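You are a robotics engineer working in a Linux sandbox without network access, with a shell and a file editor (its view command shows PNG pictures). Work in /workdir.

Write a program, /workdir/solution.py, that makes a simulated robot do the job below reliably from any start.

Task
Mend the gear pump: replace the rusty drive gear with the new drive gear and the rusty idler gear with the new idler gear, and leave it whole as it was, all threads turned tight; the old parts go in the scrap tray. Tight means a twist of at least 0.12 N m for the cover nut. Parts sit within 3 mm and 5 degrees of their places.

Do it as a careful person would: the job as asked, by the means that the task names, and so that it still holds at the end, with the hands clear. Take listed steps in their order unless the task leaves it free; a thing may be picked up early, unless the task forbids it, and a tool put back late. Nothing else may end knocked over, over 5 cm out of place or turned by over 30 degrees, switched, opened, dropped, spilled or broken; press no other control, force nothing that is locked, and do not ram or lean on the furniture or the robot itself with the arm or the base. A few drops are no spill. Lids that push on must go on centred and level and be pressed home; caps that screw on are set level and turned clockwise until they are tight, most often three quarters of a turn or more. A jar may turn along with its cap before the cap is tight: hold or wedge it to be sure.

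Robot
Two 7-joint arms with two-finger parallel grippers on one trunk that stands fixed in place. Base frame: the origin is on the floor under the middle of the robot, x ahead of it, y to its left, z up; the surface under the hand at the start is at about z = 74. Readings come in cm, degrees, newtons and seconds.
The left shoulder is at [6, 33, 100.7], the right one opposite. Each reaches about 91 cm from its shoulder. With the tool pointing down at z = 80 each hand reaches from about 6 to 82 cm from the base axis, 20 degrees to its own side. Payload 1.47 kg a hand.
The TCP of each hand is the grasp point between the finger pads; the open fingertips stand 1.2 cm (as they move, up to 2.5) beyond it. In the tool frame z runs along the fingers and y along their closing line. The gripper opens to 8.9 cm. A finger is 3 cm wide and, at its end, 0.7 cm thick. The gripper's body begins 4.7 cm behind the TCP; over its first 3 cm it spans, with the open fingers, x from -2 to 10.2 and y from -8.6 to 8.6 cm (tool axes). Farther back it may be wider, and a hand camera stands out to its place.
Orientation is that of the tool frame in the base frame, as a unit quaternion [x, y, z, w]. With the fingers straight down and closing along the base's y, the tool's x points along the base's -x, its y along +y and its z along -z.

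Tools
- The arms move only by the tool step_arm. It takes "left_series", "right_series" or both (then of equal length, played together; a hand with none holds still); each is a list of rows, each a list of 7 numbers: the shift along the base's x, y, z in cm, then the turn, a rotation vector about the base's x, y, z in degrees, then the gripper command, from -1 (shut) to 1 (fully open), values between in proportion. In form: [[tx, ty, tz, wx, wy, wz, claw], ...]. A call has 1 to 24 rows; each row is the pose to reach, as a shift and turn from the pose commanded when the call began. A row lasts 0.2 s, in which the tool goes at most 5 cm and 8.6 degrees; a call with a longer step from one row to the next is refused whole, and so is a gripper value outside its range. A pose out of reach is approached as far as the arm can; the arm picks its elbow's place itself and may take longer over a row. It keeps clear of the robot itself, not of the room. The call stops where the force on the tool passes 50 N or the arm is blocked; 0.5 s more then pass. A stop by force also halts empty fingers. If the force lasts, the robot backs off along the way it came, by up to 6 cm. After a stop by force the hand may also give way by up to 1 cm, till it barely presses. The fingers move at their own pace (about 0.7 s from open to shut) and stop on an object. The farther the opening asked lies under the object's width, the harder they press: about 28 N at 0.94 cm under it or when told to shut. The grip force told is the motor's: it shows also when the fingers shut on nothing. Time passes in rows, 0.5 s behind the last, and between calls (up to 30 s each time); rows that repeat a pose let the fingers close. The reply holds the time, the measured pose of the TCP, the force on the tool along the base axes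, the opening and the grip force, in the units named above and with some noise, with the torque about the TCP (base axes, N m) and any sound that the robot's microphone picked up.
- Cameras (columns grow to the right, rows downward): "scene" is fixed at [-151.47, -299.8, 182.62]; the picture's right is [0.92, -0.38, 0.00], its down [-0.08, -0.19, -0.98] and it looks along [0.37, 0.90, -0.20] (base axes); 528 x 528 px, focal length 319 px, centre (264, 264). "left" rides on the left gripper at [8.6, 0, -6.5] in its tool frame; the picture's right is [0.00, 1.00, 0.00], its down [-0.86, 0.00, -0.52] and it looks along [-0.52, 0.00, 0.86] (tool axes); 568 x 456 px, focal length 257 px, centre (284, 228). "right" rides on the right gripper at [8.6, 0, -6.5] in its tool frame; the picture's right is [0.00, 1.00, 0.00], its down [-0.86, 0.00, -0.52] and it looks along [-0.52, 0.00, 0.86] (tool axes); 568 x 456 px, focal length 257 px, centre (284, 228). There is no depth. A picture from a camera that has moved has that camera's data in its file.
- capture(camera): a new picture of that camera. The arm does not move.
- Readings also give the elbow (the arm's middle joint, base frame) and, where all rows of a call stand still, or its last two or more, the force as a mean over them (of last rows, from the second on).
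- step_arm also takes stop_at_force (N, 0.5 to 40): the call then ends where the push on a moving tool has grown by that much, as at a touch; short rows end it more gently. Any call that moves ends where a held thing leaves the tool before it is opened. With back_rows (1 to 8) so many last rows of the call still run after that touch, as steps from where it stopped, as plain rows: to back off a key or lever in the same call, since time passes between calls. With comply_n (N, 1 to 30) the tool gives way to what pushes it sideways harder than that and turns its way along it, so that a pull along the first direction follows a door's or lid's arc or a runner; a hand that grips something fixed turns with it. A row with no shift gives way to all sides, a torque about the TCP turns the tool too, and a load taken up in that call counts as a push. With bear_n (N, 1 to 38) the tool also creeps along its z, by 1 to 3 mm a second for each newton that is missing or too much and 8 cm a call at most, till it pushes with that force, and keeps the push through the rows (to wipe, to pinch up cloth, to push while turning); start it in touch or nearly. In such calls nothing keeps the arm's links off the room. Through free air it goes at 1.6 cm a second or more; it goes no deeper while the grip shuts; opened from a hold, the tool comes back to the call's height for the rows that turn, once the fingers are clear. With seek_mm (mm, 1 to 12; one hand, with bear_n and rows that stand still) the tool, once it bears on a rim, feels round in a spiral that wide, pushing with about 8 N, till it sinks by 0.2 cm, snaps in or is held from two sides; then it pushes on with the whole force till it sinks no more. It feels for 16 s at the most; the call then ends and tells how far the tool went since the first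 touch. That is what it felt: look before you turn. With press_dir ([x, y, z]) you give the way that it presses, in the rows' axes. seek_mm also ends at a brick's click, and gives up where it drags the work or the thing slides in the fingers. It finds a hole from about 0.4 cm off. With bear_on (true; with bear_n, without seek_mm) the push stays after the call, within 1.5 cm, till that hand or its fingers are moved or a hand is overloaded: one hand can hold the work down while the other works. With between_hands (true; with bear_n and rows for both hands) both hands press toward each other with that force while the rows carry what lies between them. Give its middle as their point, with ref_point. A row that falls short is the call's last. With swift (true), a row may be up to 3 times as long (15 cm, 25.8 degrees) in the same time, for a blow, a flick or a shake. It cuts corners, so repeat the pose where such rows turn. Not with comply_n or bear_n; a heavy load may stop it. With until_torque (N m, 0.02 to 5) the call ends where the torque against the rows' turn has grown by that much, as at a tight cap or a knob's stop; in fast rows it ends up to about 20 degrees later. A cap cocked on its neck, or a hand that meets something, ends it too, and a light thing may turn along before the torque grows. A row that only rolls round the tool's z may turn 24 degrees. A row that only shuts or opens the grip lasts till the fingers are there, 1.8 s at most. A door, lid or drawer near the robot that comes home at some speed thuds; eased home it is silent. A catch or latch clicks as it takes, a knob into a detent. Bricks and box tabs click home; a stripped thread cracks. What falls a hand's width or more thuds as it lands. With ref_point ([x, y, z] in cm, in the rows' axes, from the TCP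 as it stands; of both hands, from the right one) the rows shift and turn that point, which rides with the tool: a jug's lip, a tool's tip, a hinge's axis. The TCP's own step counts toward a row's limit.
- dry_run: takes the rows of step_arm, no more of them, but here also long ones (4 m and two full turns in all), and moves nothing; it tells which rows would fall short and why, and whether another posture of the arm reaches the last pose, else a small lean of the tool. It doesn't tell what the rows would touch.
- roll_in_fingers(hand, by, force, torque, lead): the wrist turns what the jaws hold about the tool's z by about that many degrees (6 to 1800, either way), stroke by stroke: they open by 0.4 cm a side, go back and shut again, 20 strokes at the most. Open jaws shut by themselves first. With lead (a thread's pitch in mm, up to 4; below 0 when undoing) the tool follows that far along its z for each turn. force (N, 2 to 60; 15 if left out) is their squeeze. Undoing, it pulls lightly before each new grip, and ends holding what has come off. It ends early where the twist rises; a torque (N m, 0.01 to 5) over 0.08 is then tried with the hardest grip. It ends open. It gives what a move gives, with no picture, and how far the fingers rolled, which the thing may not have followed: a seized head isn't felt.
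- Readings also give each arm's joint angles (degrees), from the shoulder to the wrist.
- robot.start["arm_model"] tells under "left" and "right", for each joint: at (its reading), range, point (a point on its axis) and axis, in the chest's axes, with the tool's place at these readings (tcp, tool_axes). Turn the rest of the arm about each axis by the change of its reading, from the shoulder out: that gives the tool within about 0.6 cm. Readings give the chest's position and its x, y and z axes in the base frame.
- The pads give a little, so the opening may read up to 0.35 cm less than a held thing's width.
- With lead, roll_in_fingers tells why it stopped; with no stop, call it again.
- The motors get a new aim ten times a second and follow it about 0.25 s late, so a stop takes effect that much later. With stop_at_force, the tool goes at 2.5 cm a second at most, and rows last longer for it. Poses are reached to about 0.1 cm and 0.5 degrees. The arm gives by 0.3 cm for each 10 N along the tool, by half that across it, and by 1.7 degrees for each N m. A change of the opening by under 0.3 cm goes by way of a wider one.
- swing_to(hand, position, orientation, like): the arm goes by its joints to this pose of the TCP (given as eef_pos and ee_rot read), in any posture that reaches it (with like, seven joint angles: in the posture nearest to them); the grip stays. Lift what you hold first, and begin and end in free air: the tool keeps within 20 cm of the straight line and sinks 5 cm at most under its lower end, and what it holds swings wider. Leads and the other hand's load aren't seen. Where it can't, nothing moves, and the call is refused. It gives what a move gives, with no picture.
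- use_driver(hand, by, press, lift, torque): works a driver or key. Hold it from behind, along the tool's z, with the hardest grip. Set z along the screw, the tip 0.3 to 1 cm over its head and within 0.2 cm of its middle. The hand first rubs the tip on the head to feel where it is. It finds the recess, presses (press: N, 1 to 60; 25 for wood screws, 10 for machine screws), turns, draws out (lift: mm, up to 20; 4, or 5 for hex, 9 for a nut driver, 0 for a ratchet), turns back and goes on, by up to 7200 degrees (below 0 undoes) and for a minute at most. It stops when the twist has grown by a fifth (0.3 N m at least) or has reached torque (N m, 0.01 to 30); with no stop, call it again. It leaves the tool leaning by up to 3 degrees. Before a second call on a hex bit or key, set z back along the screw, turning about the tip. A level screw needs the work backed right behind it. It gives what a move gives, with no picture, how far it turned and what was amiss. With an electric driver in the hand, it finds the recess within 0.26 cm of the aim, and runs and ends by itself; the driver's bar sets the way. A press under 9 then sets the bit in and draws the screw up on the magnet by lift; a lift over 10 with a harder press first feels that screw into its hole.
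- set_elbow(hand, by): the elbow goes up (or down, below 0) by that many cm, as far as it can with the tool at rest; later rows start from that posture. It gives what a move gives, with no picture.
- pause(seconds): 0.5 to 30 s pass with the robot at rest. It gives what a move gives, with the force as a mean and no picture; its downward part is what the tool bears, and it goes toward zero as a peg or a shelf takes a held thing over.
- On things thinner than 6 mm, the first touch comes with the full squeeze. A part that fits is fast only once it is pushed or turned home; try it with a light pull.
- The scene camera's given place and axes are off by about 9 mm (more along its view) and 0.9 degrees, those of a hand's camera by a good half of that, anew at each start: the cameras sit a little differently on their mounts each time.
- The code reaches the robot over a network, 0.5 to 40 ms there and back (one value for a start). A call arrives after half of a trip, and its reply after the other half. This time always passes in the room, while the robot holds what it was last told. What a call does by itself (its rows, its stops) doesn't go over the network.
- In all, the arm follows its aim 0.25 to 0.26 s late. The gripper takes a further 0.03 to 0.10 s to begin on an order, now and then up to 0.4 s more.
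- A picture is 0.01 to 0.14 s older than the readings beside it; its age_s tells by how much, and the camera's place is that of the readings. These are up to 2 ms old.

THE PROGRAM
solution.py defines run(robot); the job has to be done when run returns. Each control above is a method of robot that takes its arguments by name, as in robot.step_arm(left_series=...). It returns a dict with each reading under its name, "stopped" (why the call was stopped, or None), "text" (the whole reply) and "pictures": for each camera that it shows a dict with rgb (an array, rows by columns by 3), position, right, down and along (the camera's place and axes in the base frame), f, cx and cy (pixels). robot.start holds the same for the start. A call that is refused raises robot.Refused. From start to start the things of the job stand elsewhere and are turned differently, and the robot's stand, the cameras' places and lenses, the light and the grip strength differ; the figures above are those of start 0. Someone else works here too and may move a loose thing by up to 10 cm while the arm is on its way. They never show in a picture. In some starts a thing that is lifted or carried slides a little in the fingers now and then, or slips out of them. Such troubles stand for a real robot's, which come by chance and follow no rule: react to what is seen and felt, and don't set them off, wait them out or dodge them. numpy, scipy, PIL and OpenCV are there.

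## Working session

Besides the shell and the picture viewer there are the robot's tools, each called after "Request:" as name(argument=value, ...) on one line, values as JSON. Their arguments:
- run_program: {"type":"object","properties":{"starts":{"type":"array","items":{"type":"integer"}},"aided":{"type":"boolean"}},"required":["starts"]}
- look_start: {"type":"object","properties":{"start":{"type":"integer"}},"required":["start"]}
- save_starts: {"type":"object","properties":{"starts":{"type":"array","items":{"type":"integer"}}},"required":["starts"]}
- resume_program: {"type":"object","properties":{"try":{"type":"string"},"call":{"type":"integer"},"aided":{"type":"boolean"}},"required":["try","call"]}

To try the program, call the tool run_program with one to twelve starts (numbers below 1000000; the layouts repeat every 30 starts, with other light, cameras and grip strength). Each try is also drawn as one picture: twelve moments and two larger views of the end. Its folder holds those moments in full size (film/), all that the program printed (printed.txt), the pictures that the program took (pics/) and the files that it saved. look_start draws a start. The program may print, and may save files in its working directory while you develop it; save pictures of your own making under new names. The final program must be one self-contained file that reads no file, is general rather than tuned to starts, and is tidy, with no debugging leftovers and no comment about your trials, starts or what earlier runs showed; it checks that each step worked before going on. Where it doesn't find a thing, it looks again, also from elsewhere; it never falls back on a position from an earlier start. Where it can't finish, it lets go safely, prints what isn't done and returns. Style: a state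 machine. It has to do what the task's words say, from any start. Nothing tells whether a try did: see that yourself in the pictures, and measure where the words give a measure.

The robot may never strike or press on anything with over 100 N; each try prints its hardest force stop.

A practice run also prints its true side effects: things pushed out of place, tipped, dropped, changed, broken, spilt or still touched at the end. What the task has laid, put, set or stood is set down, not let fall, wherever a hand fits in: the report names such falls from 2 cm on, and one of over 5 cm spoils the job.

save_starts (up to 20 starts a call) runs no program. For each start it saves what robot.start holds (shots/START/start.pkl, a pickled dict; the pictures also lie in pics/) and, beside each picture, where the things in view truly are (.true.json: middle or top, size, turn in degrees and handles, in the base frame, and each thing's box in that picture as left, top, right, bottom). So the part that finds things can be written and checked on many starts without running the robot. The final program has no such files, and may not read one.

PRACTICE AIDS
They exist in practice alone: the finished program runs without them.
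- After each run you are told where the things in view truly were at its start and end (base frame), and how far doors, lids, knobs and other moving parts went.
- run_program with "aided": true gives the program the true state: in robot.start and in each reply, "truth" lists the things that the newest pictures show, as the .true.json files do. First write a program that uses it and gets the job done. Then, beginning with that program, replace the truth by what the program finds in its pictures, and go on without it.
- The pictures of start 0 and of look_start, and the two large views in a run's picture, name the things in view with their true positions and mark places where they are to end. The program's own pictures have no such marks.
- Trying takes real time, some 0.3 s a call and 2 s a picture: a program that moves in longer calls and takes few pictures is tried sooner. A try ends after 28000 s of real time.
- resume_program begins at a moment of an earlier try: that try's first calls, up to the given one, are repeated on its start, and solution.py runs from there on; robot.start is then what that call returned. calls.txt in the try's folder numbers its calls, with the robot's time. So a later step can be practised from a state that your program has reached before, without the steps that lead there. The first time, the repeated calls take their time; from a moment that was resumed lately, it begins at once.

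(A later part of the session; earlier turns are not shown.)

```bash
cd /workdir/dev; cat p4_hand.py p5_scene.py
```

```text
# ------------------------------------------------------------------- motion

DOWN = np.diag([-1.0, 1.0, -1.0])
FULL_OPENING = 8.9
ARM_LENGTH, WRIST_BACK, WRIST_ASIDE = 64.8, 24.7, 7.6
TWIST_LIMIT, LEAN_LIMIT = 150.0, 64.0
ROW_SHIFT, ROW_TURN, ROW_ROLL = 4.5, 8.0, 23.0


class Trouble(Exception):
    """A step did not work out; the state machine looks again and decides what to do."""


class NoWay(Trouble):
    """No hand can get to where it is needed."""


def leaning(toward, angle):
    """The rotation vector that points the fingers so many degrees toward a level direction."""
    return np.cross(unit([toward[0], toward[1], 0.0]), Z) * angle


def backed(tool, distance):
    return shifted(tool, -distance * tool[:3, 2])


def lifted(p, height):
    return shifted(p, Z * height)


def shares(count):
    """The ends of so many equal steps from 0 to 1."""
    count = max(1, int(np.ceil(count - 1e-6)))
    return np.arange(1, count + 1) / count


def difference(goal, p):
    """The shift and turn that take a pose to a goal."""
    return np.r_[goal[:3, 3] - p[:3, 3], rotvec(goal @ inv(p))]


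def nearest_on_way(poses, tool):
    way = [nudged(a, difference(b, a) * f) for a, b in zip(poses, poses[1:]) for f in (0, *shares(20))]
    return min(way, key=lambda p: np.linalg.norm(difference(tool, p) * (1, 1, 1, 0.1, 0.1, 0.1)))


@lru_cache(maxsize=None)
def hand_points(opening):
    """Points all over the fingers, the gripper's body, its camera and the wrist, in the tool's frame."""
    mix = shares(4)[:, None, None, None]
    fingers = [(block[:, None] * mix + block[None] * (1 - mix)).reshape(-1, 3) for block in finger_blocks(opening)]
    span = 6.3 + 0.26 * opening
    body = np.mgrid[-2:2:3j, -span:span:11j, -7.7:-4.7:2j].reshape(3, -1).T
    camera = np.mgrid[3:10.4:6j, -2.6:2.6:4j, -10:-4.7:3j].reshape(3, -1).T
    plug = np.mgrid[-5.6:-3:2j, -1.9:1.9:3j, -11.5:-7.8:2j].reshape(3, -1).T
    wrist = np.array([(x, y, z) for x, y in circle(4.8, corners=16) for z in np.arange(-9, -27, -2.5)])
    points = np.vstack([*fingers, body, camera, plug, wrist])
    return points[np.unique(np.round(points / 0.45), axis=0, return_index=True)[1]]


class Hand:
    """One arm with its gripper and camera.

    Its twist is the roll of the tool from the middle of the wrist's range, where the camera
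    points away from the shoulder.
    """

    def __init__(self, robot, side, readings):
        self.robot, self.side, self.readings = robot, side, readings
        self.sign = 1 if side == "left" else -1
        self.shoulder = np.array([6.0, 33.0 * self.sign, 0.0]) + readings["chest position"]
        self.mount = Mount()
        self.aim, self.asked, self.settled = self.tool, self.opening, True
        self.part, self.grip, self.deliveries = None, None, 0
        self.parked, self.adrift, self.view = False, False, None

    def read(self, name):
        return np.array(self.readings[f"{self.side}_{name}"], float)

    @property
    def tool(self):
        return pose(self.read("eef_pos"), Rotation.from_quat(self.read("ee_rot")).as_matrix())

    @property
    def opening(self):
        return float(self.read("opening"))

    @property
    def force(self):
        """The force on the tool, as a mean where the last call gave one."""
        return self.read("mean force" if f"{self.side}_mean force" in self.readings else "contact_force")

    def note(self, reply):
        self.readings.update(reply)

    def check_load(self, way=()):
        """Notice a part that has left the fingers; it will have done so about two rows back along the way."""
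        if self.part and self.opening < self.grip.width - 0.6:
            part, self.part, way = self.part, None, [*way, self.tool]
            row = np.argmin([self.miss(p)[0] for p in way[:-1]] or [0])
            part.pose, part.where = way[max(0, row - 2)] @ part.pose, "lost"
            raise Trouble(f"the {part.name} slipped out of the fingers")

    def rest(self):
        if not self.settled:
            self.note(self.robot.pause(seconds=0.5))
            self.settled = True
            self.check_load()

    def look(self):
        self.rest()
        self.view = View(self.robot.capture(camera=self.side)["pictures"][self.side], self.mount, self.opening)
        return self.view

    def shape(self, opening):
        """Points on the hand and on what it holds, in the tool's frame."""
        if self.part:
            return np.vstack([hand_points(self.grip.width), apply(self.part.pose, self.part.model.corners)])
        return hand_points(round(opening, 1))

    def posed(self, place, twist, lean=(0, 0, 0)):
        """The tool at a place with a twist, leaning from straight down by a level rotation vector."""
        return pose(place, rot(lean) @ rot(Z * (heading(place - self.shoulder) + 180 + twist)) @ DOWN)

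    def twist_and_lean(self, tool):
        lean = swing(-Z, tool[:3, 2])
        yaw = heading((lean.T @ tool[:3, :3] @ DOWN)[:, 0])
        return wrap(yaw - 180 - heading(tool[:3, 3] - self.shoulder)), rotvec(lean)

    def spare_reach(self, tool):
        """How much farther the arm could stretch at this pose."""
        axis, out = tool[:3, 2], tool[:3, 3] - WRIST_BACK * tool[:3, 2] - self.shoulder
        return ARM_LENGTH - np.linalg.norm(out - WRIST_ASIDE * unit(out - (out @ axis) * axis))

    def strain(self, *tools):
        """How awkward it is to go from here to these poses; infinite if they are out of reach."""
        twist, lean = self.twist_and_lean(tools[0])
        spare = min(self.spare_reach(tool) for tool in tools)
        if abs(twist) > TWIST_LIMIT or spare < 0.5 or np.linalg.norm(lean) > LEAN_LIMIT:
            return np.inf
        turn = abs(twist - self.twist_and_lean(self.aim)[0])
        camera_under = max(0.0, -tools[0][2, 0])
        stretched_or_folded = max(0.0, 4 - spare, spare - 34)
        return turn / 300 + (twist / 200) ** 2 + lean @ lean / 40 ** 2 + 3 * camera_under + 0.4 * stretched_or_folded

    def serves(self, place):
        """Whether the hand can work at this pose with its fingers straight down."""
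        return flat_distance(place[:3, 3], self.shoulder) < 66

    def path(self, *stations):
        """Poses a row apart along straight lines between stations, with the wrist within its range."""
        poses = []
        for start, goal in zip(stations, stations[1:]):
            (twist, lean0), (twist1, lean1) = self.twist_and_lean(start), self.twist_and_lean(goal)
            turn, shift = twist1 - twist, goal[:3, 3] - start[:3, 3]
            if np.linalg.norm(rotvec(goal @ inv(start))) < 20:
                turn = wrap(turn)

            def at(share, rolled):
                return self.posed(start[:3, 3] + shift * share, twist + rolled, lean0 + (lean1 - lean0) * share)

            for count in range(len(shares(np.linalg.norm(shift) / ROW_SHIFT)), 99):
                gliding = np.clip(turn, -4.0 * count, 4.0 * count)
                leg = [at(f, gliding * f) for f in (0, *shares(count))]
                if all(np.linalg.norm(rotvec(b @ inv(a))) < ROW_TURN for a, b in zip(leg, leg[1:])):
                    break
            roll, middle = turn - gliding, count // 2
            rolling = [spun(leg[middle], -roll * f) for f in shares(abs(roll) / ROW_ROLL) if roll]
            poses += leg[1:middle + 1] + rolling + [spun(p, -roll) for p in leg[middle + 1:]]
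        return poses

    def rows(self, poses, openings=None):
        rows, turn = [], np.zeros(3)
        for p, opening in zip(poses, openings or [self.asked] * len(poses)):
            short = rotvec(p @ inv(self.aim))
            turn = min(short, short - 360 * unit(short), key=lambda t: np.linalg.norm(t - turn))
            claw = np.clip(2 * opening / FULL_OPENING - 1, -1, 1)
            rows.append([float(v) for v in (*(p[:3, 3] - self.aim[:3, 3]), *turn, claw)])
        return rows

    def miss(self, goal):
        return np.linalg.norm(goal[:3, 3] - self.tool[:3, 3]), np.linalg.norm(rotvec(goal @ inv(self.tool)))

    def send(self, poses, openings=None, **options):
        """Play up to 24 poses as rows; returns why the call was stopped, or None."""
        reply = self.robot.step_arm(**{f"{self.side}_series": self.rows(poses, openings)}, **options)
        self.note(reply)
        self.asked = openings[-1] if openings else self.asked
        way, (off, askew) = [self.aim, *poses], self.miss(poses[-1])
        astray = reply["stopped"] or (off > 0.3 or askew > 0.9 if self.adrift else off > 0.7 or askew > 3)
        if not astray:
            self.aim = poses[-1]
        elif "row's line" in (reply["stopped"] or ""):
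            self.aim = nearest_on_way(way, self.tool)
        else:
            self.aim = self.tool
        self.settled = len(poses) > 2 and all(np.allclose(p, poses[-1]) for p in poses[-3:]) and not astray
        self.parked = False
        self.check_load(way)
        return reply["stopped"]

    def can_follow(self, poses):
        sparse = poses[::-1][::1 + len(poses) // 24][::-1]
        return "every row is in reach" in self.robot.dry_run(**{f"{self.side}_series": self.rows(sparse)})

    def move(self, *stations):
        """Go along straight lines through free air."""
        poses = self.path(self.aim, *stations)
        while poses:
            batch, poses = poses[:24], poses[24:]
            stopped = self.send(batch)
            off, askew = self.miss(batch[-1])
            if stopped or not self.adrift and (off > 0.9 or askew > 4):
                raise Trouble(f"the {self.side} hand fell {off:.1f} cm and {askew:.0f} degrees short ({stopped})")
        self.adrift = False

    def raise_elbow(self):
        """Bring the elbow back up if it has swung out sideways."""
        _, lift, swivel = np.sin(np.radians(self.read("joint angles")[:3]))
        if abs(lift * swivel) > 0.3:
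            self.note(self.robot.set_elbow(hand=self.side, by=15))
            self.check_load()

    def untangle(self, goal):
        """Go to a pose high in free air by the joints, into the plain elbow-up posture."""
        like = [-self.sign * heading(goal[:3, 3] - self.shoulder), 15, 0, 100, 0, 70,
                self.sign * self.twist_and_lean(goal)[0]]
        try:
            self.note(self.robot.swing_to(hand=self.side, position=goal[:3, 3].tolist(), like=[float(j) for j in like],
                                          orientation=Rotation.from_matrix(goal[:3, :3]).as_quat().tolist()))
        except self.robot.Refused:
            return self.move(goal)
        self.aim = goal if self.miss(goal)[0] < 0.7 else self.tool
        self.settled = self.parked = False
        self.check_load()

    def feel(self, goal, force, pace=0.3):
        """Go slowly to a pose, pace cm a row; returns whether something was touched on the way."""
        step = difference(goal, self.aim)
        count = max(np.linalg.norm(step[:3]) / pace, np.linalg.norm(step[3:]) / ROW_TURN)
        poses = [nudged(self.aim, step * f) for f in shares(count)]
        return any(self.send(poses[k:k + 24], stop_at_force=force) for k in range(0, len(poses), 24))

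    def seek(self, force):
        """Press the held part down and feel round until it sinks. That leaves the arm's own aim in doubt."""
        self.send([self.aim] * 2, bear_n=force, seek_mm=4, press_dir=[0, 0, -1])
        self.aim, self.adrift = self.tool, True

    def slide(self, way, force):
        """Shift the tool slowly while it presses down. That too leaves the arm's own aim in doubt."""
        poses = [shifted(self.aim, way * f) for f in (0, 0, 0, *shares(np.linalg.norm(way) / 0.3))]
        self.send(poses, bear_n=force, press_dir=[0, 0, -1], stop_at_force=force + 12)
        self.aim, self.adrift = self.tool, True

    def set_fingers(self, opening):
        self.send([self.aim] * 2, [opening] * 2)

    def take(self, part, grip, lying):
        """Shut the fingers on a part that lies at a pose."""
        self.set_fingers(0.0)
        if abs(self.opening - grip.width) > 0.35:
            found = self.opening
            self.set_fingers(grip.clear)
            raise Trouble(f"the fingers shut to {found:.1f} cm on the {part.name}, not to {grip.width:.1f}")
        left_free_by_pads = difference(inv(self.tool) @ lying, inv(grip.tool)) * (1, 0, 1, 0, 1, 0)
        part.pose, part.where = nudged(inv(grip.tool), left_free_by_pads), "hand"
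        self.part, self.grip, self.deliveries = part, grip, 0

    def release(self, where):
        part, self.part = self.part, None
        part.pose, part.where = self.tool @ part.pose, where
        self.set_fingers(self.grip.clear)

# ---------------------------------------------------------------- the scene

CRUISE_Z = 13.5
Grip = namedtuple("Grip", "tool pinch width clear cost mounts")


def make_grip(pinch, yaw, lean, width, depth, cost=0.0, mounts=True):
    """A grip in a part's frame: the fingertips reach by depth past the point that they pinch."""
    tool = backed(pose(pinch, rot(Z * yaw) @ rot(Y * lean) @ DOWN), fingertip(width) - depth)
    return Grip(tool, pinch, width, width + 1.5, cost, mounts)


@lru_cache(maxsize=None)
def grips(kind):
    """The ways to hold a part. After one that doesn't let it be mounted, it is set down and gripped anew."""
    if kind in ("plate", "cover"):
        return [make_grip(Z * height + Y * aside, yaw, 0, FLANGE_W, 0, cost + 4 * abs(aside))
                for yaw in (90, 270) for height, cost in ((0.17, 0.0), (0.45, 4.0)) for aside in (0, -1.3, 1.3)]
    if kind == "nut":
        by_top = [make_grip(Z * (0.35 + np.sin(np.radians(abs(lean)))), yaw, lean, NUT_FLATS, 0, abs(lean) / 8)
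                  for yaw in range(0, 360, 60) for lean in range(-30, 31, 15)]
        across = [make_grip(Z * 1.7, yaw, lean, 1.85, 0.45, 6.0, False)
                  for yaw in range(30, 360, 60) for lean in (-75, 75)]
        return by_top + across
    floor = TEETH_H / 2 + (0.5 if kind == "drive" else 0.3)
    by_top = [make_grip(Z * (floor + np.abs(compass(lean)) @ (0.8, 1.2, 0)), yaw, lean, 2 * SHAFT_R, 0.8, abs(lean) / 20)
              for yaw in range(0, 360, 15) for lean in range(-45, 46, 15)]
    across = [make_grip(Z * height, yaw, lean, width, depth, cost + 4 * (lean != 60), False)
              for height, width, depth, cost in ((-0.3, 4.0, 1.2, 1.0), (-2.9, 2 * SHAFT_R, 0.9, 4.0))
              for yaw in range(15, 360, 30) for lean in (60, 75, 90, 105, 120, -75, -90, -105, -120)]
    return by_top + across


class Part:
    """A loose part. Its pose is in the base frame, or in the tool's frame while a hand holds it.

    It is in one of these: pump, stud (a nut not yet tight), bench (set aside), tray, loose, hand or lost.
    """

    def __init__(self, name, kind, seat, fitted=True):
        self.name, self.kind, self.model, self.seat = name, kind, MODELS[kind], seat
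        self.pose, self.where = (seat, "pump") if fitted else (None, "lost")
        self.is_gear, self.is_flat = kind in GEAR_TOP, kind in ("plate", "cover")
        self.is_rusty = self.is_gear and fitted
        self.least_agreement = 0.29 if self.is_gear else 0.35 if self.is_flat else 0.4
        self.missed, self.fumbles = 0, []

    @property
    def middle(self):
        return apply(self.pose, np.zeros(3) if self.is_gear else Z * self.model.solids[0].z1 / 2)

    def fumbled(self, tool):
        """Whether a grip with the tool about here has failed before."""
        return any(np.linalg.norm((tool - old)[:3, 3]) < 1.0 and abs(tool[:3, 1] @ old[:3, 1]) > 0.94 for old in self.fumbles)

    def spins(self, place):
        """A pose turned about the part's axis in small steps: through a tooth, a face, or a few degrees."""
        step = 5 if self.is_gear else 2 if self.is_flat else 10
        return [spun(place, step * k) for k in (0, 1, -1, 2, -2, 3)]

    def turns(self, tilt):
        """The ways to hold the part with its axis so far from upright, when the tool only pitches and yaws."""
        level = DOWN @ self.pose[:3, :3]
        ways = [swing(level[:, 2], rot(Y * angle) @ Z) @ level for angle in {tilt, -tilt}]
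        ways = [way for way in ways if angle_between(way @ self.pose[2, :3], -Z) < LEAN_LIMIT]
        return [rot(Z * yaw) @ way for way in ways for yaw in range(0, 360, 30)]


class Scene:
    """What is known of the bench and the things on it."""
    NEAR = 2.0

    def __init__(self):
        self.level = 74.0
        self.pump, self.fixtures, self.parts, self.bare, self.inland = None, {}, [], None, None

    def set_pump(self, pump):
        """Lay out the parts of the closed pump, and the two new gears that are yet to be found."""
        self.pump, self.level = pump, pump[2, 3]
        self.nuts = [Part("cover nut", "nut", pump @ pose((0, y, LID_Z))) for y in (STUD_Y, -STUD_Y)]
        self.cover = Part("pump cover", "cover", pump @ pose(Z * (DECK_Z + PLATE_H)))
        self.plate = Part("wear plate", "plate", pump @ pose(Z * DECK_Z))
        seats = {"drive": pump @ pose((0, BORE_Y, DECK_Z - TEETH_H / 2)),
                 "idler": pump @ pose((0, -BORE_Y, DECK_Z - TEETH_H / 2), rot(Z * 15))}
        self.rusty = [Part(f"rusty {kind} gear", kind, seat) for kind, seat in seats.items()]
        self.new = [Part(f"new {kind} gear", kind, seat, fitted=False) for kind, seat in seats.items()]
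        self.parts = [*self.nuts, self.cover, self.plate, *self.rusty, *self.new]

    def placed(self, without=None):
        return [p for p in self.parts if p is not without and p.where not in ("hand", "lost")]

    def things(self, without=None):
        """The model and pose of all that stands on the bench."""
        return ([(MODELS["body"], self.pump)] * (self.pump is not None)
                + [(MODELS[name], where) for name, where in self.fixtures.items()]
                + [(p.model, p.pose) for p in self.placed(without)])

    def gaps(self, shape, tools, without=None):
        """How near a shape comes to the bench and to each thing, over some poses of the tool."""
        points = np.vstack([apply(tool, shape) for tool in tools])
        return np.array([min(points[:, 2].min() - self.level, self.NEAR)]
                        + [model.gap(apply(inv(where), points), self.NEAR) for model, where in self.things(without)])

    def crowding(self, shape, tools):
        """A cost for coming near things; infinite for touching one."""
        gaps = self.gaps(shape, tools)
        return np.inf if gaps.min() < 0.08 else (0.5 / (gaps + 0.25) - 0.5 / (self.NEAR + 0.25)).sum()

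    def rise_to_cruise(self, shape, tool):
        """How far the tool has to go up to be over all that stands on the bench, but for the leaflet."""
        return max(0.0, self.level + CRUISE_Z - apply(tool, shape)[:, 2].min())

    def over_pump(self, spot, margin=0.0):
        return bool((np.abs(apply(inv(self.pump), spot)[:2]) < np.add((5.0, 8.5), margin)).all())

    def room_in_tray(self, points):
        """How far the points are inside the tray's walls."""
        return ((6.1, 8.6) - np.abs(apply(inv(self.fixtures["tray"]), points)[:, :2]).max(0)).min()

    def floors(self, spot, radius):
        """The heights of the level surfaces near a spot, on which a fallen part may lie."""
        heights = [0.0]
        if self.over_pump(spot, radius):
            heights += [1.0, DECK_Z + PLATE_H * (self.plate.where == "pump") + COVER_H * (self.cover.where == "pump")]
        for name, height in (("tray", TRAY_FLOOR), ("rack", 3.5)):
            if MODELS[name].gap(apply(inv(self.fixtures[name]), [spot + Z * 0.2]), radius) < radius / 2:
                heights.append(height)
        return heights

    def could_rest(self, part, place):
        """Whether a small part at this pose would lie on something, and not inside the pump or a fixture."""
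        solid = [(MODELS[name], where) for name, where in self.fixtures.items()]
        if part.kind == "nut" and flat_distance(place[:3, 3], part.seat[:3, 3]) > 0.45 or place[2, 3] < self.level + 4:
            solid.append((MODELS["body"], self.pump))
        middle = apply(place, [Z * NUT_H / 2 * (part.kind == "nut")])
        inside = any(model.gap(apply(inv(where), middle), 1.0) < -model.margin for model, where in solid)
        return self.gaps(part.model.corners, [place], part).min() < 0.6 and not inside

    def move_tray(self, tray):
        """Note a new pose of the tray and of what lies in it; returns whether it differs much from the last."""
        old, corners = self.fixtures["tray"], MODELS["tray"].corners
        tray = self.fixtures["tray"] = spun(tray, 180 * (tray[:3, 0] @ old[:3, 0] < 0))
        for part in self.parts:
            if part.where == "tray":
                part.pose = tray @ inv(old) @ part.pose
        return np.abs(apply(tray, corners) - apply(old, corners)).max() > 0.8

    def drags(self, part):
        """The best few level shifts that take a part into the open, each with a cost."""
        shape, ways = apply(part.pose, part.model.corners) + Z * 0.2, []
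        before = self.gaps(shape, [np.eye(4)], part)
        for toward in range(0, 360, 30):
            gaps = [self.gaps(shape, [pose(far * compass(toward))], part) for far in (1, 2.5, 4, 5.5, 7)]
            pushing = (before.clip(None, 0.3) - np.min(gaps[:4], axis=0)).clip(0).sum()
            inland = self.inland[tuple(bench_cells(part.middle + 5 * compass(toward)))]
            ways.append((10 * pushing - np.sum(gaps) / 2 + max(0.0, 12 - inland), 4.5 * compass(toward)))
        return sorted(ways, key=lambda way: way[0])[:3]

    def whereabouts(self, part):
        """What it means for the job that a part has been found in its present pose."""
        off = inv(part.seat) @ part.pose
        if np.hypot(*off[:2, 3]) < 0.45 and off[2, 2] > 0.99 and off[2, 3] < (1.15 if part.kind == "nut" else 0.4):
            return "stud" if part.kind == "nut" else "pump"
        inside = self.room_in_tray(apply(part.pose, part.model.corners)) > -0.3
        return "tray" if part.is_rusty and inside else "loose"

    def seats(self, part):
        """The poses in which a part fits. An idler's teeth have to go between those of the drive gear."""
        if part.is_flat:
            return [part.seat]
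        mesh = -heading(self.new[0].pose[:3, 0]) + heading(self.pump[:3, 0]) if part.kind == "idler" else 0.0
        return [spun(part.seat, mesh + angle) for angle in range(0, 360, 30)]

    def free_places(self, part, turn, shoulders):
        """The best few poses with this turn for a part on bare bench within reach, each with a cost."""
        grid, free = bench_grid(self.level), (self.bare > 0).astype(np.uint8)
        for model, where in self.things():
            cv2.fillConvexPoly(free, hull(bench_cells(apply(where, model.corners))[:, ::-1]).astype(np.int32), 0)
        for gear in self.placed():
            if gear.is_gear and gear.where == "loose":
                free[np.linalg.norm((grid - gear.pose[:3, 3])[..., :2], axis=2) < (4 if gear.pose[2, 2] > 0.9 else 7)] = 0
        clear = 0.5 * ndimage.distance_transform_edt(free)
        roomy = clear[::3, ::3] > 2.5
        spots, inland = grid[::3, ::3][roomy], self.inland[::3, ::3][roomy]
        cells = bench_cells(spots[:, None] + part.model.corners @ turn.T)
        room = clear[cells[..., 0], cells[..., 1]].min(1)
        reach = np.array([np.linalg.norm((spots - shoulder)[:, :2], axis=1) for shoulder in shoulders])
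        costs = (np.linalg.norm(spots - self.pump[:3, 3], axis=1) / 8 - room.clip(0, 6 if part.is_flat else 8)
                 + (reach.max(0) - 55).clip(0) / 3 + (36 - reach.min(0)).clip(0) / 2
                 + (20 - inland).clip(0) / (10 if part.is_flat else 3))
        return [(costs[k], resting(part.model, turn, spots[k])) for k in np.argsort(costs)
                if room[k] > 2.5 and reach[:, k].max() < 65][:12:4]

    def tray_places(self, gear, turn):
        """The best few poses with this turn for a gear on the tray's floor, each with a cost.

        The first gear leaves room for the second.
        """
        tray, places = self.fixtures["tray"], []
        near = [p for p in self.placed() if flat_distance(p.pose[:3, 3], tray[:3, 3]) < 15]
        floor = np.array([(x, y, TRAY_FLOOR) for x in np.arange(-3, 3.1, 1.5) for y in np.arange(-5.6, 5.7, 1.4)])
        for spot in apply(tray, floor):
            place = resting(gear.model, turn, spot)
            fallen = np.vstack([apply(p, gear.model.corners) for p in (place, laid_flat(place))])
            walls = self.room_in_tray(fallen)
            if walls > 0.4:
                room = min([walls] + [p.model.gap(apply(inv(p.pose), fallen), 4) - 0.3 for p in near])
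                apart = np.linalg.norm(apply(tray, floor)[:, None, :2] - fallen[:, :2], axis=2).min(1)
                left = np.minimum(apart, ((6.1, 8.6) - np.abs(floor[:, :2])).min(1)).max()
                selfish = 3 * max(0.0, 4.2 - left) * all(p.where != "tray" for p in near)
                places.append((1 / max(room, 0.2) + 4 * max(0.0, 0.2 - room) + selfish, place))
        return sorted(places, key=lambda p: p[0])[:2]


def laid_flat(place):
    return pose(place[:3, 3], swing(place[:3, 2], place[:3, 2] * (1, 1, 0)) @ place[:3, :3])
```

```bash
cd /workdir/dev; cat p2_vision.py p3_find.py
```

```text
# ------------------------------------------------------------------- vision

CAMERA = pose((8.64, -0.03, -6.52), np.array([[0, 1, 0], [-0.856, 0, -0.517], [-0.517, 0, 0.856]]).T)
CAMERA[:3, :3] = rot(rotvec(CAMERA))


def fingertip(opening):
    """How far the fingertips stand beyond the tool's grasp point."""
    return float(np.interp(opening, [0, 2, 4, 5, 6, 7, 8, 8.9], [2.47, 2.5, 2.41, 2.29, 2.11, 1.88, 1.58, 1.24]))


def sample(image, uv):
    uv = np.asarray(uv, np.float32)
    flat = uv.reshape(-1, 2)
    padded = np.zeros((-(-max(len(flat), 1) // 256) * 256, 2), np.float32)
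    padded[:len(flat)] = flat
    out = cv2.remap(image, padded.reshape(-1, 256, 2), None, cv2.INTER_LINEAR, borderMode=cv2.BORDER_REPLICATE)
    return out.reshape(-1, *image.shape[2:])[:len(flat)].reshape(*uv.shape[:-1], *image.shape[2:])


class Mount:
    """How a hand camera truly sits, relative to the place that the robot reports for it."""

    def __init__(self):
        self.error = np.eye(4)
        self.known = False


class View:
    """One picture of a hand camera."""
    BINS = 8

    def __init__(self, picture, mount, opening):
        self.rgb = np.ascontiguousarray(picture["rgb"])
        self.smooth = cv2.GaussianBlur(self.rgb.astype(np.float32), (0, 0), 0.7)
        self.focal = picture["f"]
        self.centre = np.array([picture["cx"], picture["cy"]]) - 0.5
        axes = np.array([picture["right"], picture["down"], picture["along"]]).T
        self.reported = pose(picture["position"], rot(rotvec(axes)))
        self.tool = self.reported @ inv(CAMERA)
        self.mount, self.opening = mount, opening
        self.open_sky = self._beside_fingers()
        red, green, blue = np.moveaxis(np.log(cv2.GaussianBlur(self.smooth, (0, 0), 0.8) + 8), 2, 0)
        self.warmth, self.purple = red - blue, red + blue - 2 * green
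        self.smooth *= 160 / max(np.percentile(self.smooth[..., 1][self.open_sky > 0], 70), 60)

    @property
    def camera(self):
        return self.reported @ self.mount.error

    def pixels(self, points):
        """Where points given in the camera's frame lie in the picture."""
        return self.focal * points[..., :2] / np.maximum(points[..., 2:], 0.5) + self.centre

    def project(self, points):
        return self.pixels(apply(inv(self.camera), points))

    def cast(self, uv, level):
        """Where the rays through pixels meet a level plane."""
        uv = np.asarray(uv, float)
        rays = np.concatenate([(uv - self.centre) / self.focal, np.ones((*uv.shape[:-1], 1))], -1)
        rays = rays @ self.camera[:3, :3].T
        eye = self.camera[:3, 3]
        return eye + rays * (level - eye[2]) / np.minimum(rays[..., 2:], -0.05)

    def usable(self, uv):
        return sample(self.open_sky, uv) > 0

    def _beside_fingers(self):
        mask = np.full(self.rgb.shape[:2], 255, np.uint8)
        to_camera = inv(CAMERA @ self.mount.error)
        for block in finger_blocks(self.opening):
            corners = self.pixels(apply(to_camera, block))
            cv2.fillConvexPoly(mask, np.round(hull(corners)).astype(np.int32), 0)
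        mask[[0, -1]], mask[:, [0, -1]], mask[-14:] = 0, 0, 0
        margin = 7 if self.mount.known else 21
        return (cv2.erode(mask, np.ones((margin, margin), np.uint8)) > 0).astype(np.uint8)

    @cached_property
    def wood(self):
        """The pixels that have the colour of the bench top."""
        likely = (self.open_sky > 0) & (self.warmth > 0.35) & (np.abs(self.purple) < 0.3)
        if not likely.any():
            return likely
        warmth, purple = np.median(self.warmth[likely]), np.median(self.purple[likely])
        like = (self.warmth > 0.7 * warmth) & (np.abs(self.purple - purple * self.warmth / warmth) < 0.16)
        return like & (self.open_sky > 0)

    @cached_property
    def plain(self):
        """The pixels of bench-top colour that lie on no edge."""
        shade = cv2.GaussianBlur(np.log(self.smooth + 20), (0, 0), 0.9)
        slope = np.dstack([cv2.Sobel(shade, cv2.CV_32F, *d, scale=0.125) for d in ((1, 0), (0, 1))])
        return self.wood & (np.linalg.norm(slope, axis=2) < 0.07)

    def covered(self, things, margin):
        """The pixels that lie on or near these things."""
        mask = np.zeros(self.rgb.shape[:2], np.uint8)
        for model, where in things:
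            for solid in model.solids:
                uv = self.project(apply(where, solid.corners))
                cv2.fillConvexPoly(mask, np.round(hull(uv)).astype(np.int32), 1)
        return cv2.dilate(mask, np.ones((2 * margin + 1, 2 * margin + 1), np.uint8)) > 0

    def apart_from(self, things):
        """The same picture with these things blanked out."""
        rest = copy(self)
        rest.open_sky = self.open_sky * ~self.covered(things, 3)
        return rest

    @lru_cache(maxsize=12)
    def responses(self, blur):
        """For each edge direction, how much a pixel looks like it lies on such an edge (0 on average)."""
        gx, gy = (cv2.Sobel(self.smooth, cv2.CV_32F, *d, scale=0.125) for d in ((1, 0), (0, 1)))
        xx, yy, xy = (gx * gx).sum(2), (gy * gy).sum(2), (gx * gy).sum(2)
        twice = np.arctan2(2 * xy, xx - yy)
        strength = (xx + yy) / (xx + yy + 7.0 ** 2) * self.open_sky
        agree = (np.cos(twice - 2 * np.pi * k / self.BINS) for k in range(self.BINS))
        return np.array([cv2.GaussianBlur((strength * a).astype(np.float32), (0, 0), blur) for a in agree], np.float16)

    def outline(self, model, placed, others=()):
        """The model's visible edge points, with their pixels and the edge's normal there."""
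        to_camera = inv(self.camera) @ placed
        points, tangents = model.edges(inv(to_camera)[:3, 3], self.focal)
        seen = apply(to_camera, points)[:, 2] > 2
        for other, where in others:
            local = inv(where) @ placed
            seen &= ~other.hides(apply(local, points), apply(inv(where), self.camera[:3, 3]))
        uv = self.pixels(apply(to_camera, points))
        run = unit(self.pixels(apply(to_camera, points + 0.01 * tangents)) - uv)
        return points[seen], uv[seen], np.c_[-run[seen, 1], run[seen, 0]]

    def nearest_edges(self, uv, normals, reach):
        """Along each normal, the offset of the best edge within reach, and its quality from 0 to 1."""
        s = np.arange(-reach - 1.0, reach + 1.01, 0.5)
        across = np.c_[-normals[:, 1], normals[:, 0]]
        line = uv[:, None] + s[None, :, None] * normals[:, None]
        left, middle, right = (sample(self.smooth, line + k * across[:, None]) for k in (-1, 0, 1))
        profile = (left + middle + right) / 3
        slope = np.linalg.norm(profile[:, 2:] - profile[:, :-2], axis=2)
        skew = np.linalg.norm(right - left, axis=2)[:, 2:-2] / 2
        before, here, after = slope[:, :-2], slope[:, 1:-1], slope[:, 2:]
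        quality = here ** 2 / (here ** 2 + 6.0 ** 2 + 4 * skew ** 2) * ((here >= before) & (here > after))
        worth = quality * here ** 0.25 * np.exp(-0.5 * (s[2:-2] / (0.7 * reach)) ** 2)
        k, best = np.arange(len(uv)), worth.argmax(1)
        bend = np.minimum(before[k, best] - 2 * here[k, best] + after[k, best], -1e-6)
        offset = s[2:-2][best] + (0.25 * (before[k, best] - after[k, best]) / bend).clip(-0.25, 0.25)
        return offset, quality[k, best] * self.usable(uv) * self.usable(uv + offset[:, None] * normals)


def finger_blocks(opening):
    """Convex blocks that enclose each finger and its links, in the tool's frame."""
    gap, tip = opening / 2, fingertip(opening)
    sections = [[(gap, gap + 0.6, 1.1, tip), (gap, gap + 0.65, 1.5, tip - 0.7), (gap, gap + 0.7, 1.5, tip - 5.6)],
                [(gap + 0.5, gap + 1.15, 1.2, tip - 1.7), (gap + 0.5, gap + 1.3, 1.2, tip - 5.6)],
                [(gap + 0.7, gap + 1.8, 1.4, tip - 4.5), (gap + 0.5, gap + 2.2, 1.4, tip - 5.6),
                 (1.2 + 0.33 * gap, 0.45 * gap + 5.6, 1.4, -6.5)]]
    return [np.array([(sx * x, side * y, z) for y0, y1, x, z in section for y in (y0, y1) for sx in (1, -1)])
            for section in sections for side in (1, -1)]


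def adjust(model, views, place, slack, reaches, others=(), first=0.0):
    """Find the numbers q for which the model at place(q, view) lies on the pictures' edges.

    slack tells how far each number may be from 0. Returns q and the share of edges that agree.
    """
    slack = np.asarray(slack, float)
    q = np.zeros(len(slack)) + first
    steps = np.diag(np.minimum(slack, 1.0) * 1e-3)
    for reach in reaches:
        matches = []
        for view in views:
            points, uv, normals = view.outline(model, place(q, view), others)
            offset, quality = view.nearest_edges(uv, normals, reach)
            k = quality > 0.15
            matches.append((view, points[k], uv[k] + offset[k, None] * normals[k], normals[k], quality[k]))

        def misses(at):
            return np.concatenate([((v.pixels(apply(inv(v.camera) @ place(at, v), p)) - goal) * n).sum(1)
                                   for v, p, goal, n, _ in matches])

        quality = np.concatenate([m[4] for m in matches])
        miss = misses(q)
        slopes = np.stack([(misses(q + d) - miss) / d.sum() for d in steps], 1)
        change = np.zeros(len(q))
        for _ in range(4):
            weight = quality / (1 + ((miss + slopes @ change) / (0.3 * reach)) ** 2) ** 2
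            normal = slopes.T @ (slopes * weight[:, None]) + np.diag(slack ** -2.0)
            change = -np.linalg.solve(normal, slopes.T @ (weight * miss) + q / slack ** 2)
        q = q + change
    return q, agreement(model, views, lambda view: place(q, view), others)


def agreement(model, views, place, others=()):
    """The share of the model's visible edges that the pictures confirm."""
    good, count = 0.0, 0.0
    for view in views:
        _, uv, normals = view.outline(model, place(view), others)
        offset, quality = view.nearest_edges(uv, normals, 2.0)
        good += (quality * np.exp(-0.5 * (offset / 0.9) ** 2)).sum()
        count += view.usable(uv).sum() + 0.1 * len(uv)
    return good / max(count, 20.0)


FREE = (1.0, 1.0, 1.0, 10.0, 10.0, 10.0)
LEVEL = (1.0, 1.0, 0.02, 0.05, 0.05, 10.0)
SEATED = (0.03, 0.03, 0.5, 0.3, 0.3, 10.0)


def fit(model, views, start, slack=FREE, reaches=(4, 3, 2, 2, 1.5), others=(), held=False):
    """Refine a part's pose: in the base frame, or in the tool's frame if it is held."""
    def place(q, view):
        return view.tool @ nudged(start, q) if held else nudged(start, q)

    q, score = adjust(model, views, place, slack, reaches, others)
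    return nudged(start, q), score


def best_fit(model, views, starts, slack, others=(), held=False):
    """The best of the fits from several starts, with a slight preference for the first."""
    found = [fit(model, views, start, slack, (3, 2, 2, 1.5), others, held) for start in starts]
    return max(found, key=lambda f: f[1] + (0.05 if held else 0.02) * (f is found[0]))

# ----------------------------------------------------------- finding things

def search(model, views, starts, radius, step, blur, others=(), plane=(X, Y)):
    """Slide the model over a grid round each start pose; the best pose for each, best first."""
    span = np.arange(-round(radius / step), round(radius / step) + 1) * step
    grid = np.array([(x, y) for x in span for y in span if np.hypot(x, y) <= radius + 1e-6]) @ np.array(plane)
    found = []
    for start in starts:
        total = np.zeros(len(grid))
        for view in views:
            points, _, normals = view.outline(model, start, others)
            thin = slice(None, None, 1 + len(points) // 160)
            to_camera = inv(view.camera)
            local = apply(to_camera @ start, points[thin]).astype(np.float32)
            uv = view.pixels(local + (grid @ to_camera[:3, :3].T).astype(np.float32)[:, None])
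            maps = view.responses(blur)
            u, v = (np.rint(uv[..., k]).clip(0, maps.shape[2 - k] - 1).astype(int) for k in (0, 1))
            bins = np.rint(np.arctan2(normals[thin, 1], normals[thin, 0]) / np.pi * view.BINS).astype(int)
            total += maps[bins % view.BINS, v, u].sum(1, np.float32) * thin.step / np.sqrt(len(points) + 20)
        found.append((total.max(), shifted(start, grid[total.argmax()])))
    return [p for _, p in sorted(found, key=lambda f: -f[0])]


def home_in(model, views, starts, radius, slack=LEVEL):
    """Search a large thing coarsely, then finely; returns its pose and the agreement."""
    found = []
    for rough in search(model, views, starts, radius, 0.8, 3.5)[:3]:
        near = [nudged(rough, np.r_[0, 0, 0, Z * a]) for a in (-6, -3, 0, 3, 6)]
        found.append(fit(model, views, search(model, views, near, 1.5, 0.3, 2.0)[0], slack, (6, 4, 3, 2, 2)))
    return max(found, key=lambda f: f[1])


def find_pump(view, level):
    """Poses for the pump, from green patches that have bench round them, each with a score."""
    green = cv2.morphologyEx(((view.purple < -0.2) & ~view.wood & (view.open_sky > 0)).astype(np.uint8),
                             cv2.MORPH_OPEN, np.ones((2, 2)))
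    _, _, stats, middles = cv2.connectedComponentsWithStats(green)
    ring = np.c_[circle(11.0), np.zeros(36)]
    found, tried = [], []
    for k in 1 + np.argsort(-stats[1:, cv2.CC_STAT_AREA])[:30]:
        spot = view.cast(middles[k], level + 3.5) - Z * 3.5
        among_wood = sample(view.wood.astype(np.uint8), view.project(spot + ring)).mean()
        if among_wood > 0.35 and len(tried) < 4 and all(flat_distance(spot, s) > 4 for s in tried):
            tried.append(spot)
            starts = [pose(spot + Z * z, rot(Z * yaw)) for yaw in range(0, 360, 15) for z in (-0.6, 0.6)]
            where, score = home_in(MODELS["pump"], [view], starts, 6.5, (1, 1, 0.5, 0.5, 0.5, 10))
            found.append((pose(np.r_[where[:2, 3], level], rot(Z * heading(where[:3, 0]))), score))
    return found


def find_fixture(name, views, centre, radius):
    """Find the tray, the rack or the leaflet; returns its pose and the agreement."""
    yaws, tilt = (range(-42, 43, 6), -63) if name == "leaflet" else (range(-90, 90, 9), 0)
    return home_in(MODELS[name], views, [pose(centre, rot(Z * yaw) @ rot(Y * tilt)) for yaw in yaws], radius)


BENCH_X, BENCH_Y = np.arange(20, 95, 0.5), np.arange(-55, 55, 0.5)


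def bench_grid(level):
    return np.stack([*np.meshgrid(BENCH_X, BENCH_Y, indexing="ij"), np.full((len(BENCH_X), len(BENCH_Y)), level)], -1)


def bench_cells(points):
    cells = np.rint((points[..., :2] - (BENCH_X[0], BENCH_Y[0])) / 0.5).astype(int)
    return cells.clip(0, (len(BENCH_X) - 1, len(BENCH_Y) - 1))


def bare_bench(views, level):
    """For each cell of the bench grid, how far the pictures show bare wood all round it."""
    grid = bench_grid(level)
    bare = np.any([sample(ndimage.binary_erosion(v.wood, iterations=2).astype(np.uint8), v.project(grid))
                   for v in views], axis=0)
    return 0.5 * ndimage.distance_transform_edt(np.pad(bare, 1))[1:-1, 1:-1]


def inland(bare):
    """For each cell of the bench grid, how far it is from the bench's edge; 0 off the bench."""
    regions, _ = ndimage.label(bare > 1.0)
    cells = np.argwhere(regions == 1 + np.bincount(regions.ravel(), minlength=2)[1:].argmax())
    top = cv2.fillConvexPoly(np.zeros(bare.shape, np.uint8), hull(cells[:, ::-1]).astype(np.int32), 1)
    return 0.5 * ndimage.distance_transform_edt(top)


def strangers(views, known, level, bench):
    """Spots on the bench where a small thing shows that isn't one of the known ones, plainest first."""
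    grid, masks = bench_grid(level), []
    for view in views:
        pixels = np.dstack(np.indices(view.open_sky.shape)[::-1])
        cells = bench_cells(view.cast(pixels, level))
        sees = (view.open_sky > 0) & ~view.covered(known, 3) & (bench[cells[..., 0], cells[..., 1]] > 0)
        odd = cv2.morphologyEx((sees & ~view.plain).astype(np.uint8), cv2.MORPH_OPEN, np.ones((2, 2)))
        _, labels, stats, middles = cv2.connectedComponentsWithStats(odd)
        scale = np.linalg.norm(view.cast(middles, level + 3) - view.camera[:3, 3], axis=1) / view.focal
        small = (stats[:, 2:4].max(1) * scale < 18) & (scale < 0.25)
        sees &= (odd == 0) | small[labels]
        masks.append(np.dstack([sees & (odd > 0), sees]).astype(np.float32))
    strength = np.zeros(grid.shape[:2])
    for height in (1.0, 2.2, 3.6, 4.8):
        total = sum(sample(m, v.project(grid + Z * height)) for v, m in zip(views, masks))
        odd, seen = np.moveaxis(cv2.GaussianBlur(total, (0, 0), 1.8), 2, 0)
        strength = np.maximum(strength, odd / (seen + 1.5) * (bench > 0))
    peaks = np.argwhere((strength == ndimage.maximum_filter(strength, 13)) & (strength > 0.15))
    spots = []
    for i, j in sorted(peaks, key=lambda p: -strength[tuple(p)]):
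        if all(flat_distance(grid[i, j], s) > 3 for s in spots):
            spots.append(grid[i, j])
    return spots


def resting(model, turn, spot):
    """The pose of a part so turned that rests on the level of the spot."""
    return pose(spot - Z * (model.corners @ turn[2]).min(), turn)


def evidence(model, views, placed, others):
    """How much more the pictures confirm of a part's edges than chance would."""
    total = 0.0
    for view in views:
        _, uv, normals = view.outline(model, placed, others)
        offset, quality = view.nearest_edges(uv, normals, 2.5)
        total += (quality * np.exp(-0.5 * (offset / 1.3) ** 2) - 0.3 * view.usable(uv)).sum()
    return total


def settle(model, views, rough, spins, others):
    """Refine a roughly known pose in any attitude; returns the pose and the agreement."""
    near = [nudged(spun(rough, spin), np.r_[0, 0, 0, Z * a]) for a in (-5, 0, 5) for spin in spins]
    return fit(model, views, search(model, views, near, 0.6, 0.15, 1.3, others)[0], others=others)


def find_gear(views, spot, radius, others):
    """Search a gear near a spot, standing, leaning or lying; returns its kind, its pose and the agreement."""
    core = MODELS["gear"]
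    standing = [pose(spot + Z * GEAR_FOOT, rot(Z * phase)) for phase in range(0, 30, 6)]
    lying = [pose(spot + Z * height, rot(Z * yaw) @ rot(Y * tilt) @ rot(Z * 15))
             for tilt, height, end in ((58, 2.2, 360), (73, 2.2, 360), (90, 2.0, 180)) for yaw in range(0, end, 15)]
    found = [fit(core, views, p, LEVEL, others=others) for p in search(core, views, standing, radius, 0.2, 1.3)[:2]]
    found += [settle(core, views, p, (-10, 0, 10), others) for p in search(core, views, lying, radius, 0.3, 1.6)[:8]]
    best = max(found, key=lambda f: f[1])[0]
    stands = best[2, 2] > 0.99
    ways = []
    for kind in GEAR_TOP:
        for start in [best] if stands else [best, best @ pose(turn=rot(Y * 180))]:
            place, score = fit(MODELS[kind], views, start, LEVEL if stands else FREE, (2, 2, 1.5), others)
            sunk = max(0.0, spot[2] - 0.3 - apply(place, MODELS[kind].corners)[:, 2].min())
            ways.append((evidence(MODELS[kind], views, place, others) - 100 * sunk, kind, place, score))
    return max(ways, key=lambda way: way[0])[1:]


def colour_fits(views, part, place):
    """Whether what lies at this pose has the part's colour: rust is redder than the bench, bronze more yellow."""
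    def against_bench(channel, points):
        pairs = [(value, np.median(getattr(view, channel)[view.wood]))
                 for view in views for uv in [view.project(apply(place, points))]
                 for value in sample(getattr(view, channel), uv)[view.usable(uv)]]
        return np.median(pairs or [(0, 0)], axis=0)

    if part.is_gear:
        own, bench = against_bench("purple", [(x, y, z) for x, y in circle(0.5, corners=8) for z in (-2, -0.7, 0, 0.7, 2)])
        return (own > bench + 0.18) == part.is_rusty
    if part.is_flat:
        own, bench = against_bench("warmth", [(x, y, 1.2) for x in (-1.5, 1.5) for y in (-3.6, -2, 0, 2, 3.6)])
        return (own > 0.7 * bench) == (part.kind == "plate")
    return True


def find_nut(views, spot, radius, others):
    """Search a nut near a spot, upright or on its side; returns its pose and the agreement."""
    model = MODELS["nut"]
    upright = [pose(spot, rot(Z * yaw)) for yaw in range(0, 60, 10)]
    on_side = [resting(model, rot(Z * yaw) @ rot(X * 90), spot) for yaw in range(0, 180, 10)]
    starts = [p for ways in (upright, on_side) for p in search(model, views, ways, radius, 0.15, 1.3, others)[:3]]
    return max((fit(model, views, p, LEVEL, others=others) for p in starts), key=lambda f: f[1])


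def spot_flat(model, views, spot, radius, others):
    """The level pose near a spot in which the plate or the cover best explains the edges of no other thing."""
    rest = [view.apart_from(others) for view in views]
    rough = search(model, rest, [pose(spot, rot(Z * yaw)) for yaw in range(0, 180, 8)], radius, 0.6, 3.0)
    return max((home_in(model, rest, [p], 0.8) for p in rough[:5]), key=lambda f: f[1])[0]


def find_flat(model, views, spot, radius, others):
    """Search the plate or the cover near a spot, lying flat or propped up; returns its pose and the agreement."""
    level = spot_flat(model, views, spot, radius, others)
    flat = fit(model, views, level, LEVEL, others=others)
    tilted = [resting(model, level[:3, :3] @ rot(compass(toward) * 8), level[:3, 3]) for toward in range(0, 360, 90)]
    found = [fit(model, views, p, FREE, (6, 5, 4, 3, 2, 2, 1.5), others) for p in tilted]
    if max(score for _, score in found + [flat]) < 0.45:
        found.append(find_cocked(model, views, [level], others))
    propped = [f for f in found if apply(f[0], model.corners)[:, 2].max() > level[2, 3] + model.corners[:, 2].max() + 0.5]
    return max([flat] + propped, key=lambda f: f[1] + 0.04 * (f is flat))


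def seal_is_at_drive_end(views, cover):
    """Whether a cover at this pose has its dark shaft seal, and not its plain boss, over the drive gear."""
    rings = [apply(cover, np.c_[circle(0.8, 0, y, 12), np.full(12, COVER_H + 0.4)]) for y in (BORE_Y, -BORE_Y)]
    drive, idler = (np.median([sample(view.smooth, view.project(ring)) for view in views]) for ring in rings)
    return drive < idler


def find_cocked(model, views, places, others):
    """Search a part that lies tilted over one of these poses; returns its pose and the agreement."""
    tilts = [np.zeros(3)] + [compass(toward) * tilt for tilt in (10, 22) for toward in range(0, 360, 45)]
    starts = [nudged(place, np.r_[Z * height, tilt]) for place in places for tilt in tilts for height in range(6)]
    rough = search(model, views, starts, 4.0, 0.35, 2.0, others)[:8]
    return max((settle(model, views, p, (-5, 0, 5), others) for p in rough), key=lambda f: f[1])


def calibrate(views, pump):
    """Work out a camera's mount from pictures of the closed pump; returns the pump's pose and the agreement."""
    model, mount = MODELS["pump"], views[0].mount
    slack = np.array([0.5, 0.5, 0.8, 1, 1, 1, 1, 1, 0.3, 0.01, 0.01, 5])
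    corners = np.array([(x, y, z) for x in (-3, 3) for y in (-7, 7) for z in (0, 8)], float)
    mount.error = np.eye(4)

    def place(q, view):
        return view.camera @ inv(view.camera @ nudged(np.eye(4), q[:6])) @ nudged(pump, q[6:])

    seen = []
    for view in views:
        starts = search(model, [view], [shifted(pump, Z * z) for z in (-1.2, -0.6, 0, 0.6, 1.2)], 2.0, 0.2, 2.0)
        looks, _ = max((fit(model, [view], p, reaches=(6, 4, 3, 2, 2)) for p in starts[:3]), key=lambda f: f[1])
        seen.append(view.project(apply(looks, corners)))

    def misses(q):
        return np.r_[np.ravel([v.project(apply(place(q, v), corners)) - uv for v, uv in zip(views, seen)]), q / slack]

    first = least_squares(misses, np.zeros(12), loss="cauchy").x
    q, score = adjust(model, views, place, slack, (4, 3, 2, 2, 1.5, 1.5), first=first)
    mount.error = nudged(np.eye(4), q[:6])
    return nudged(pump, q[6:]), score
```

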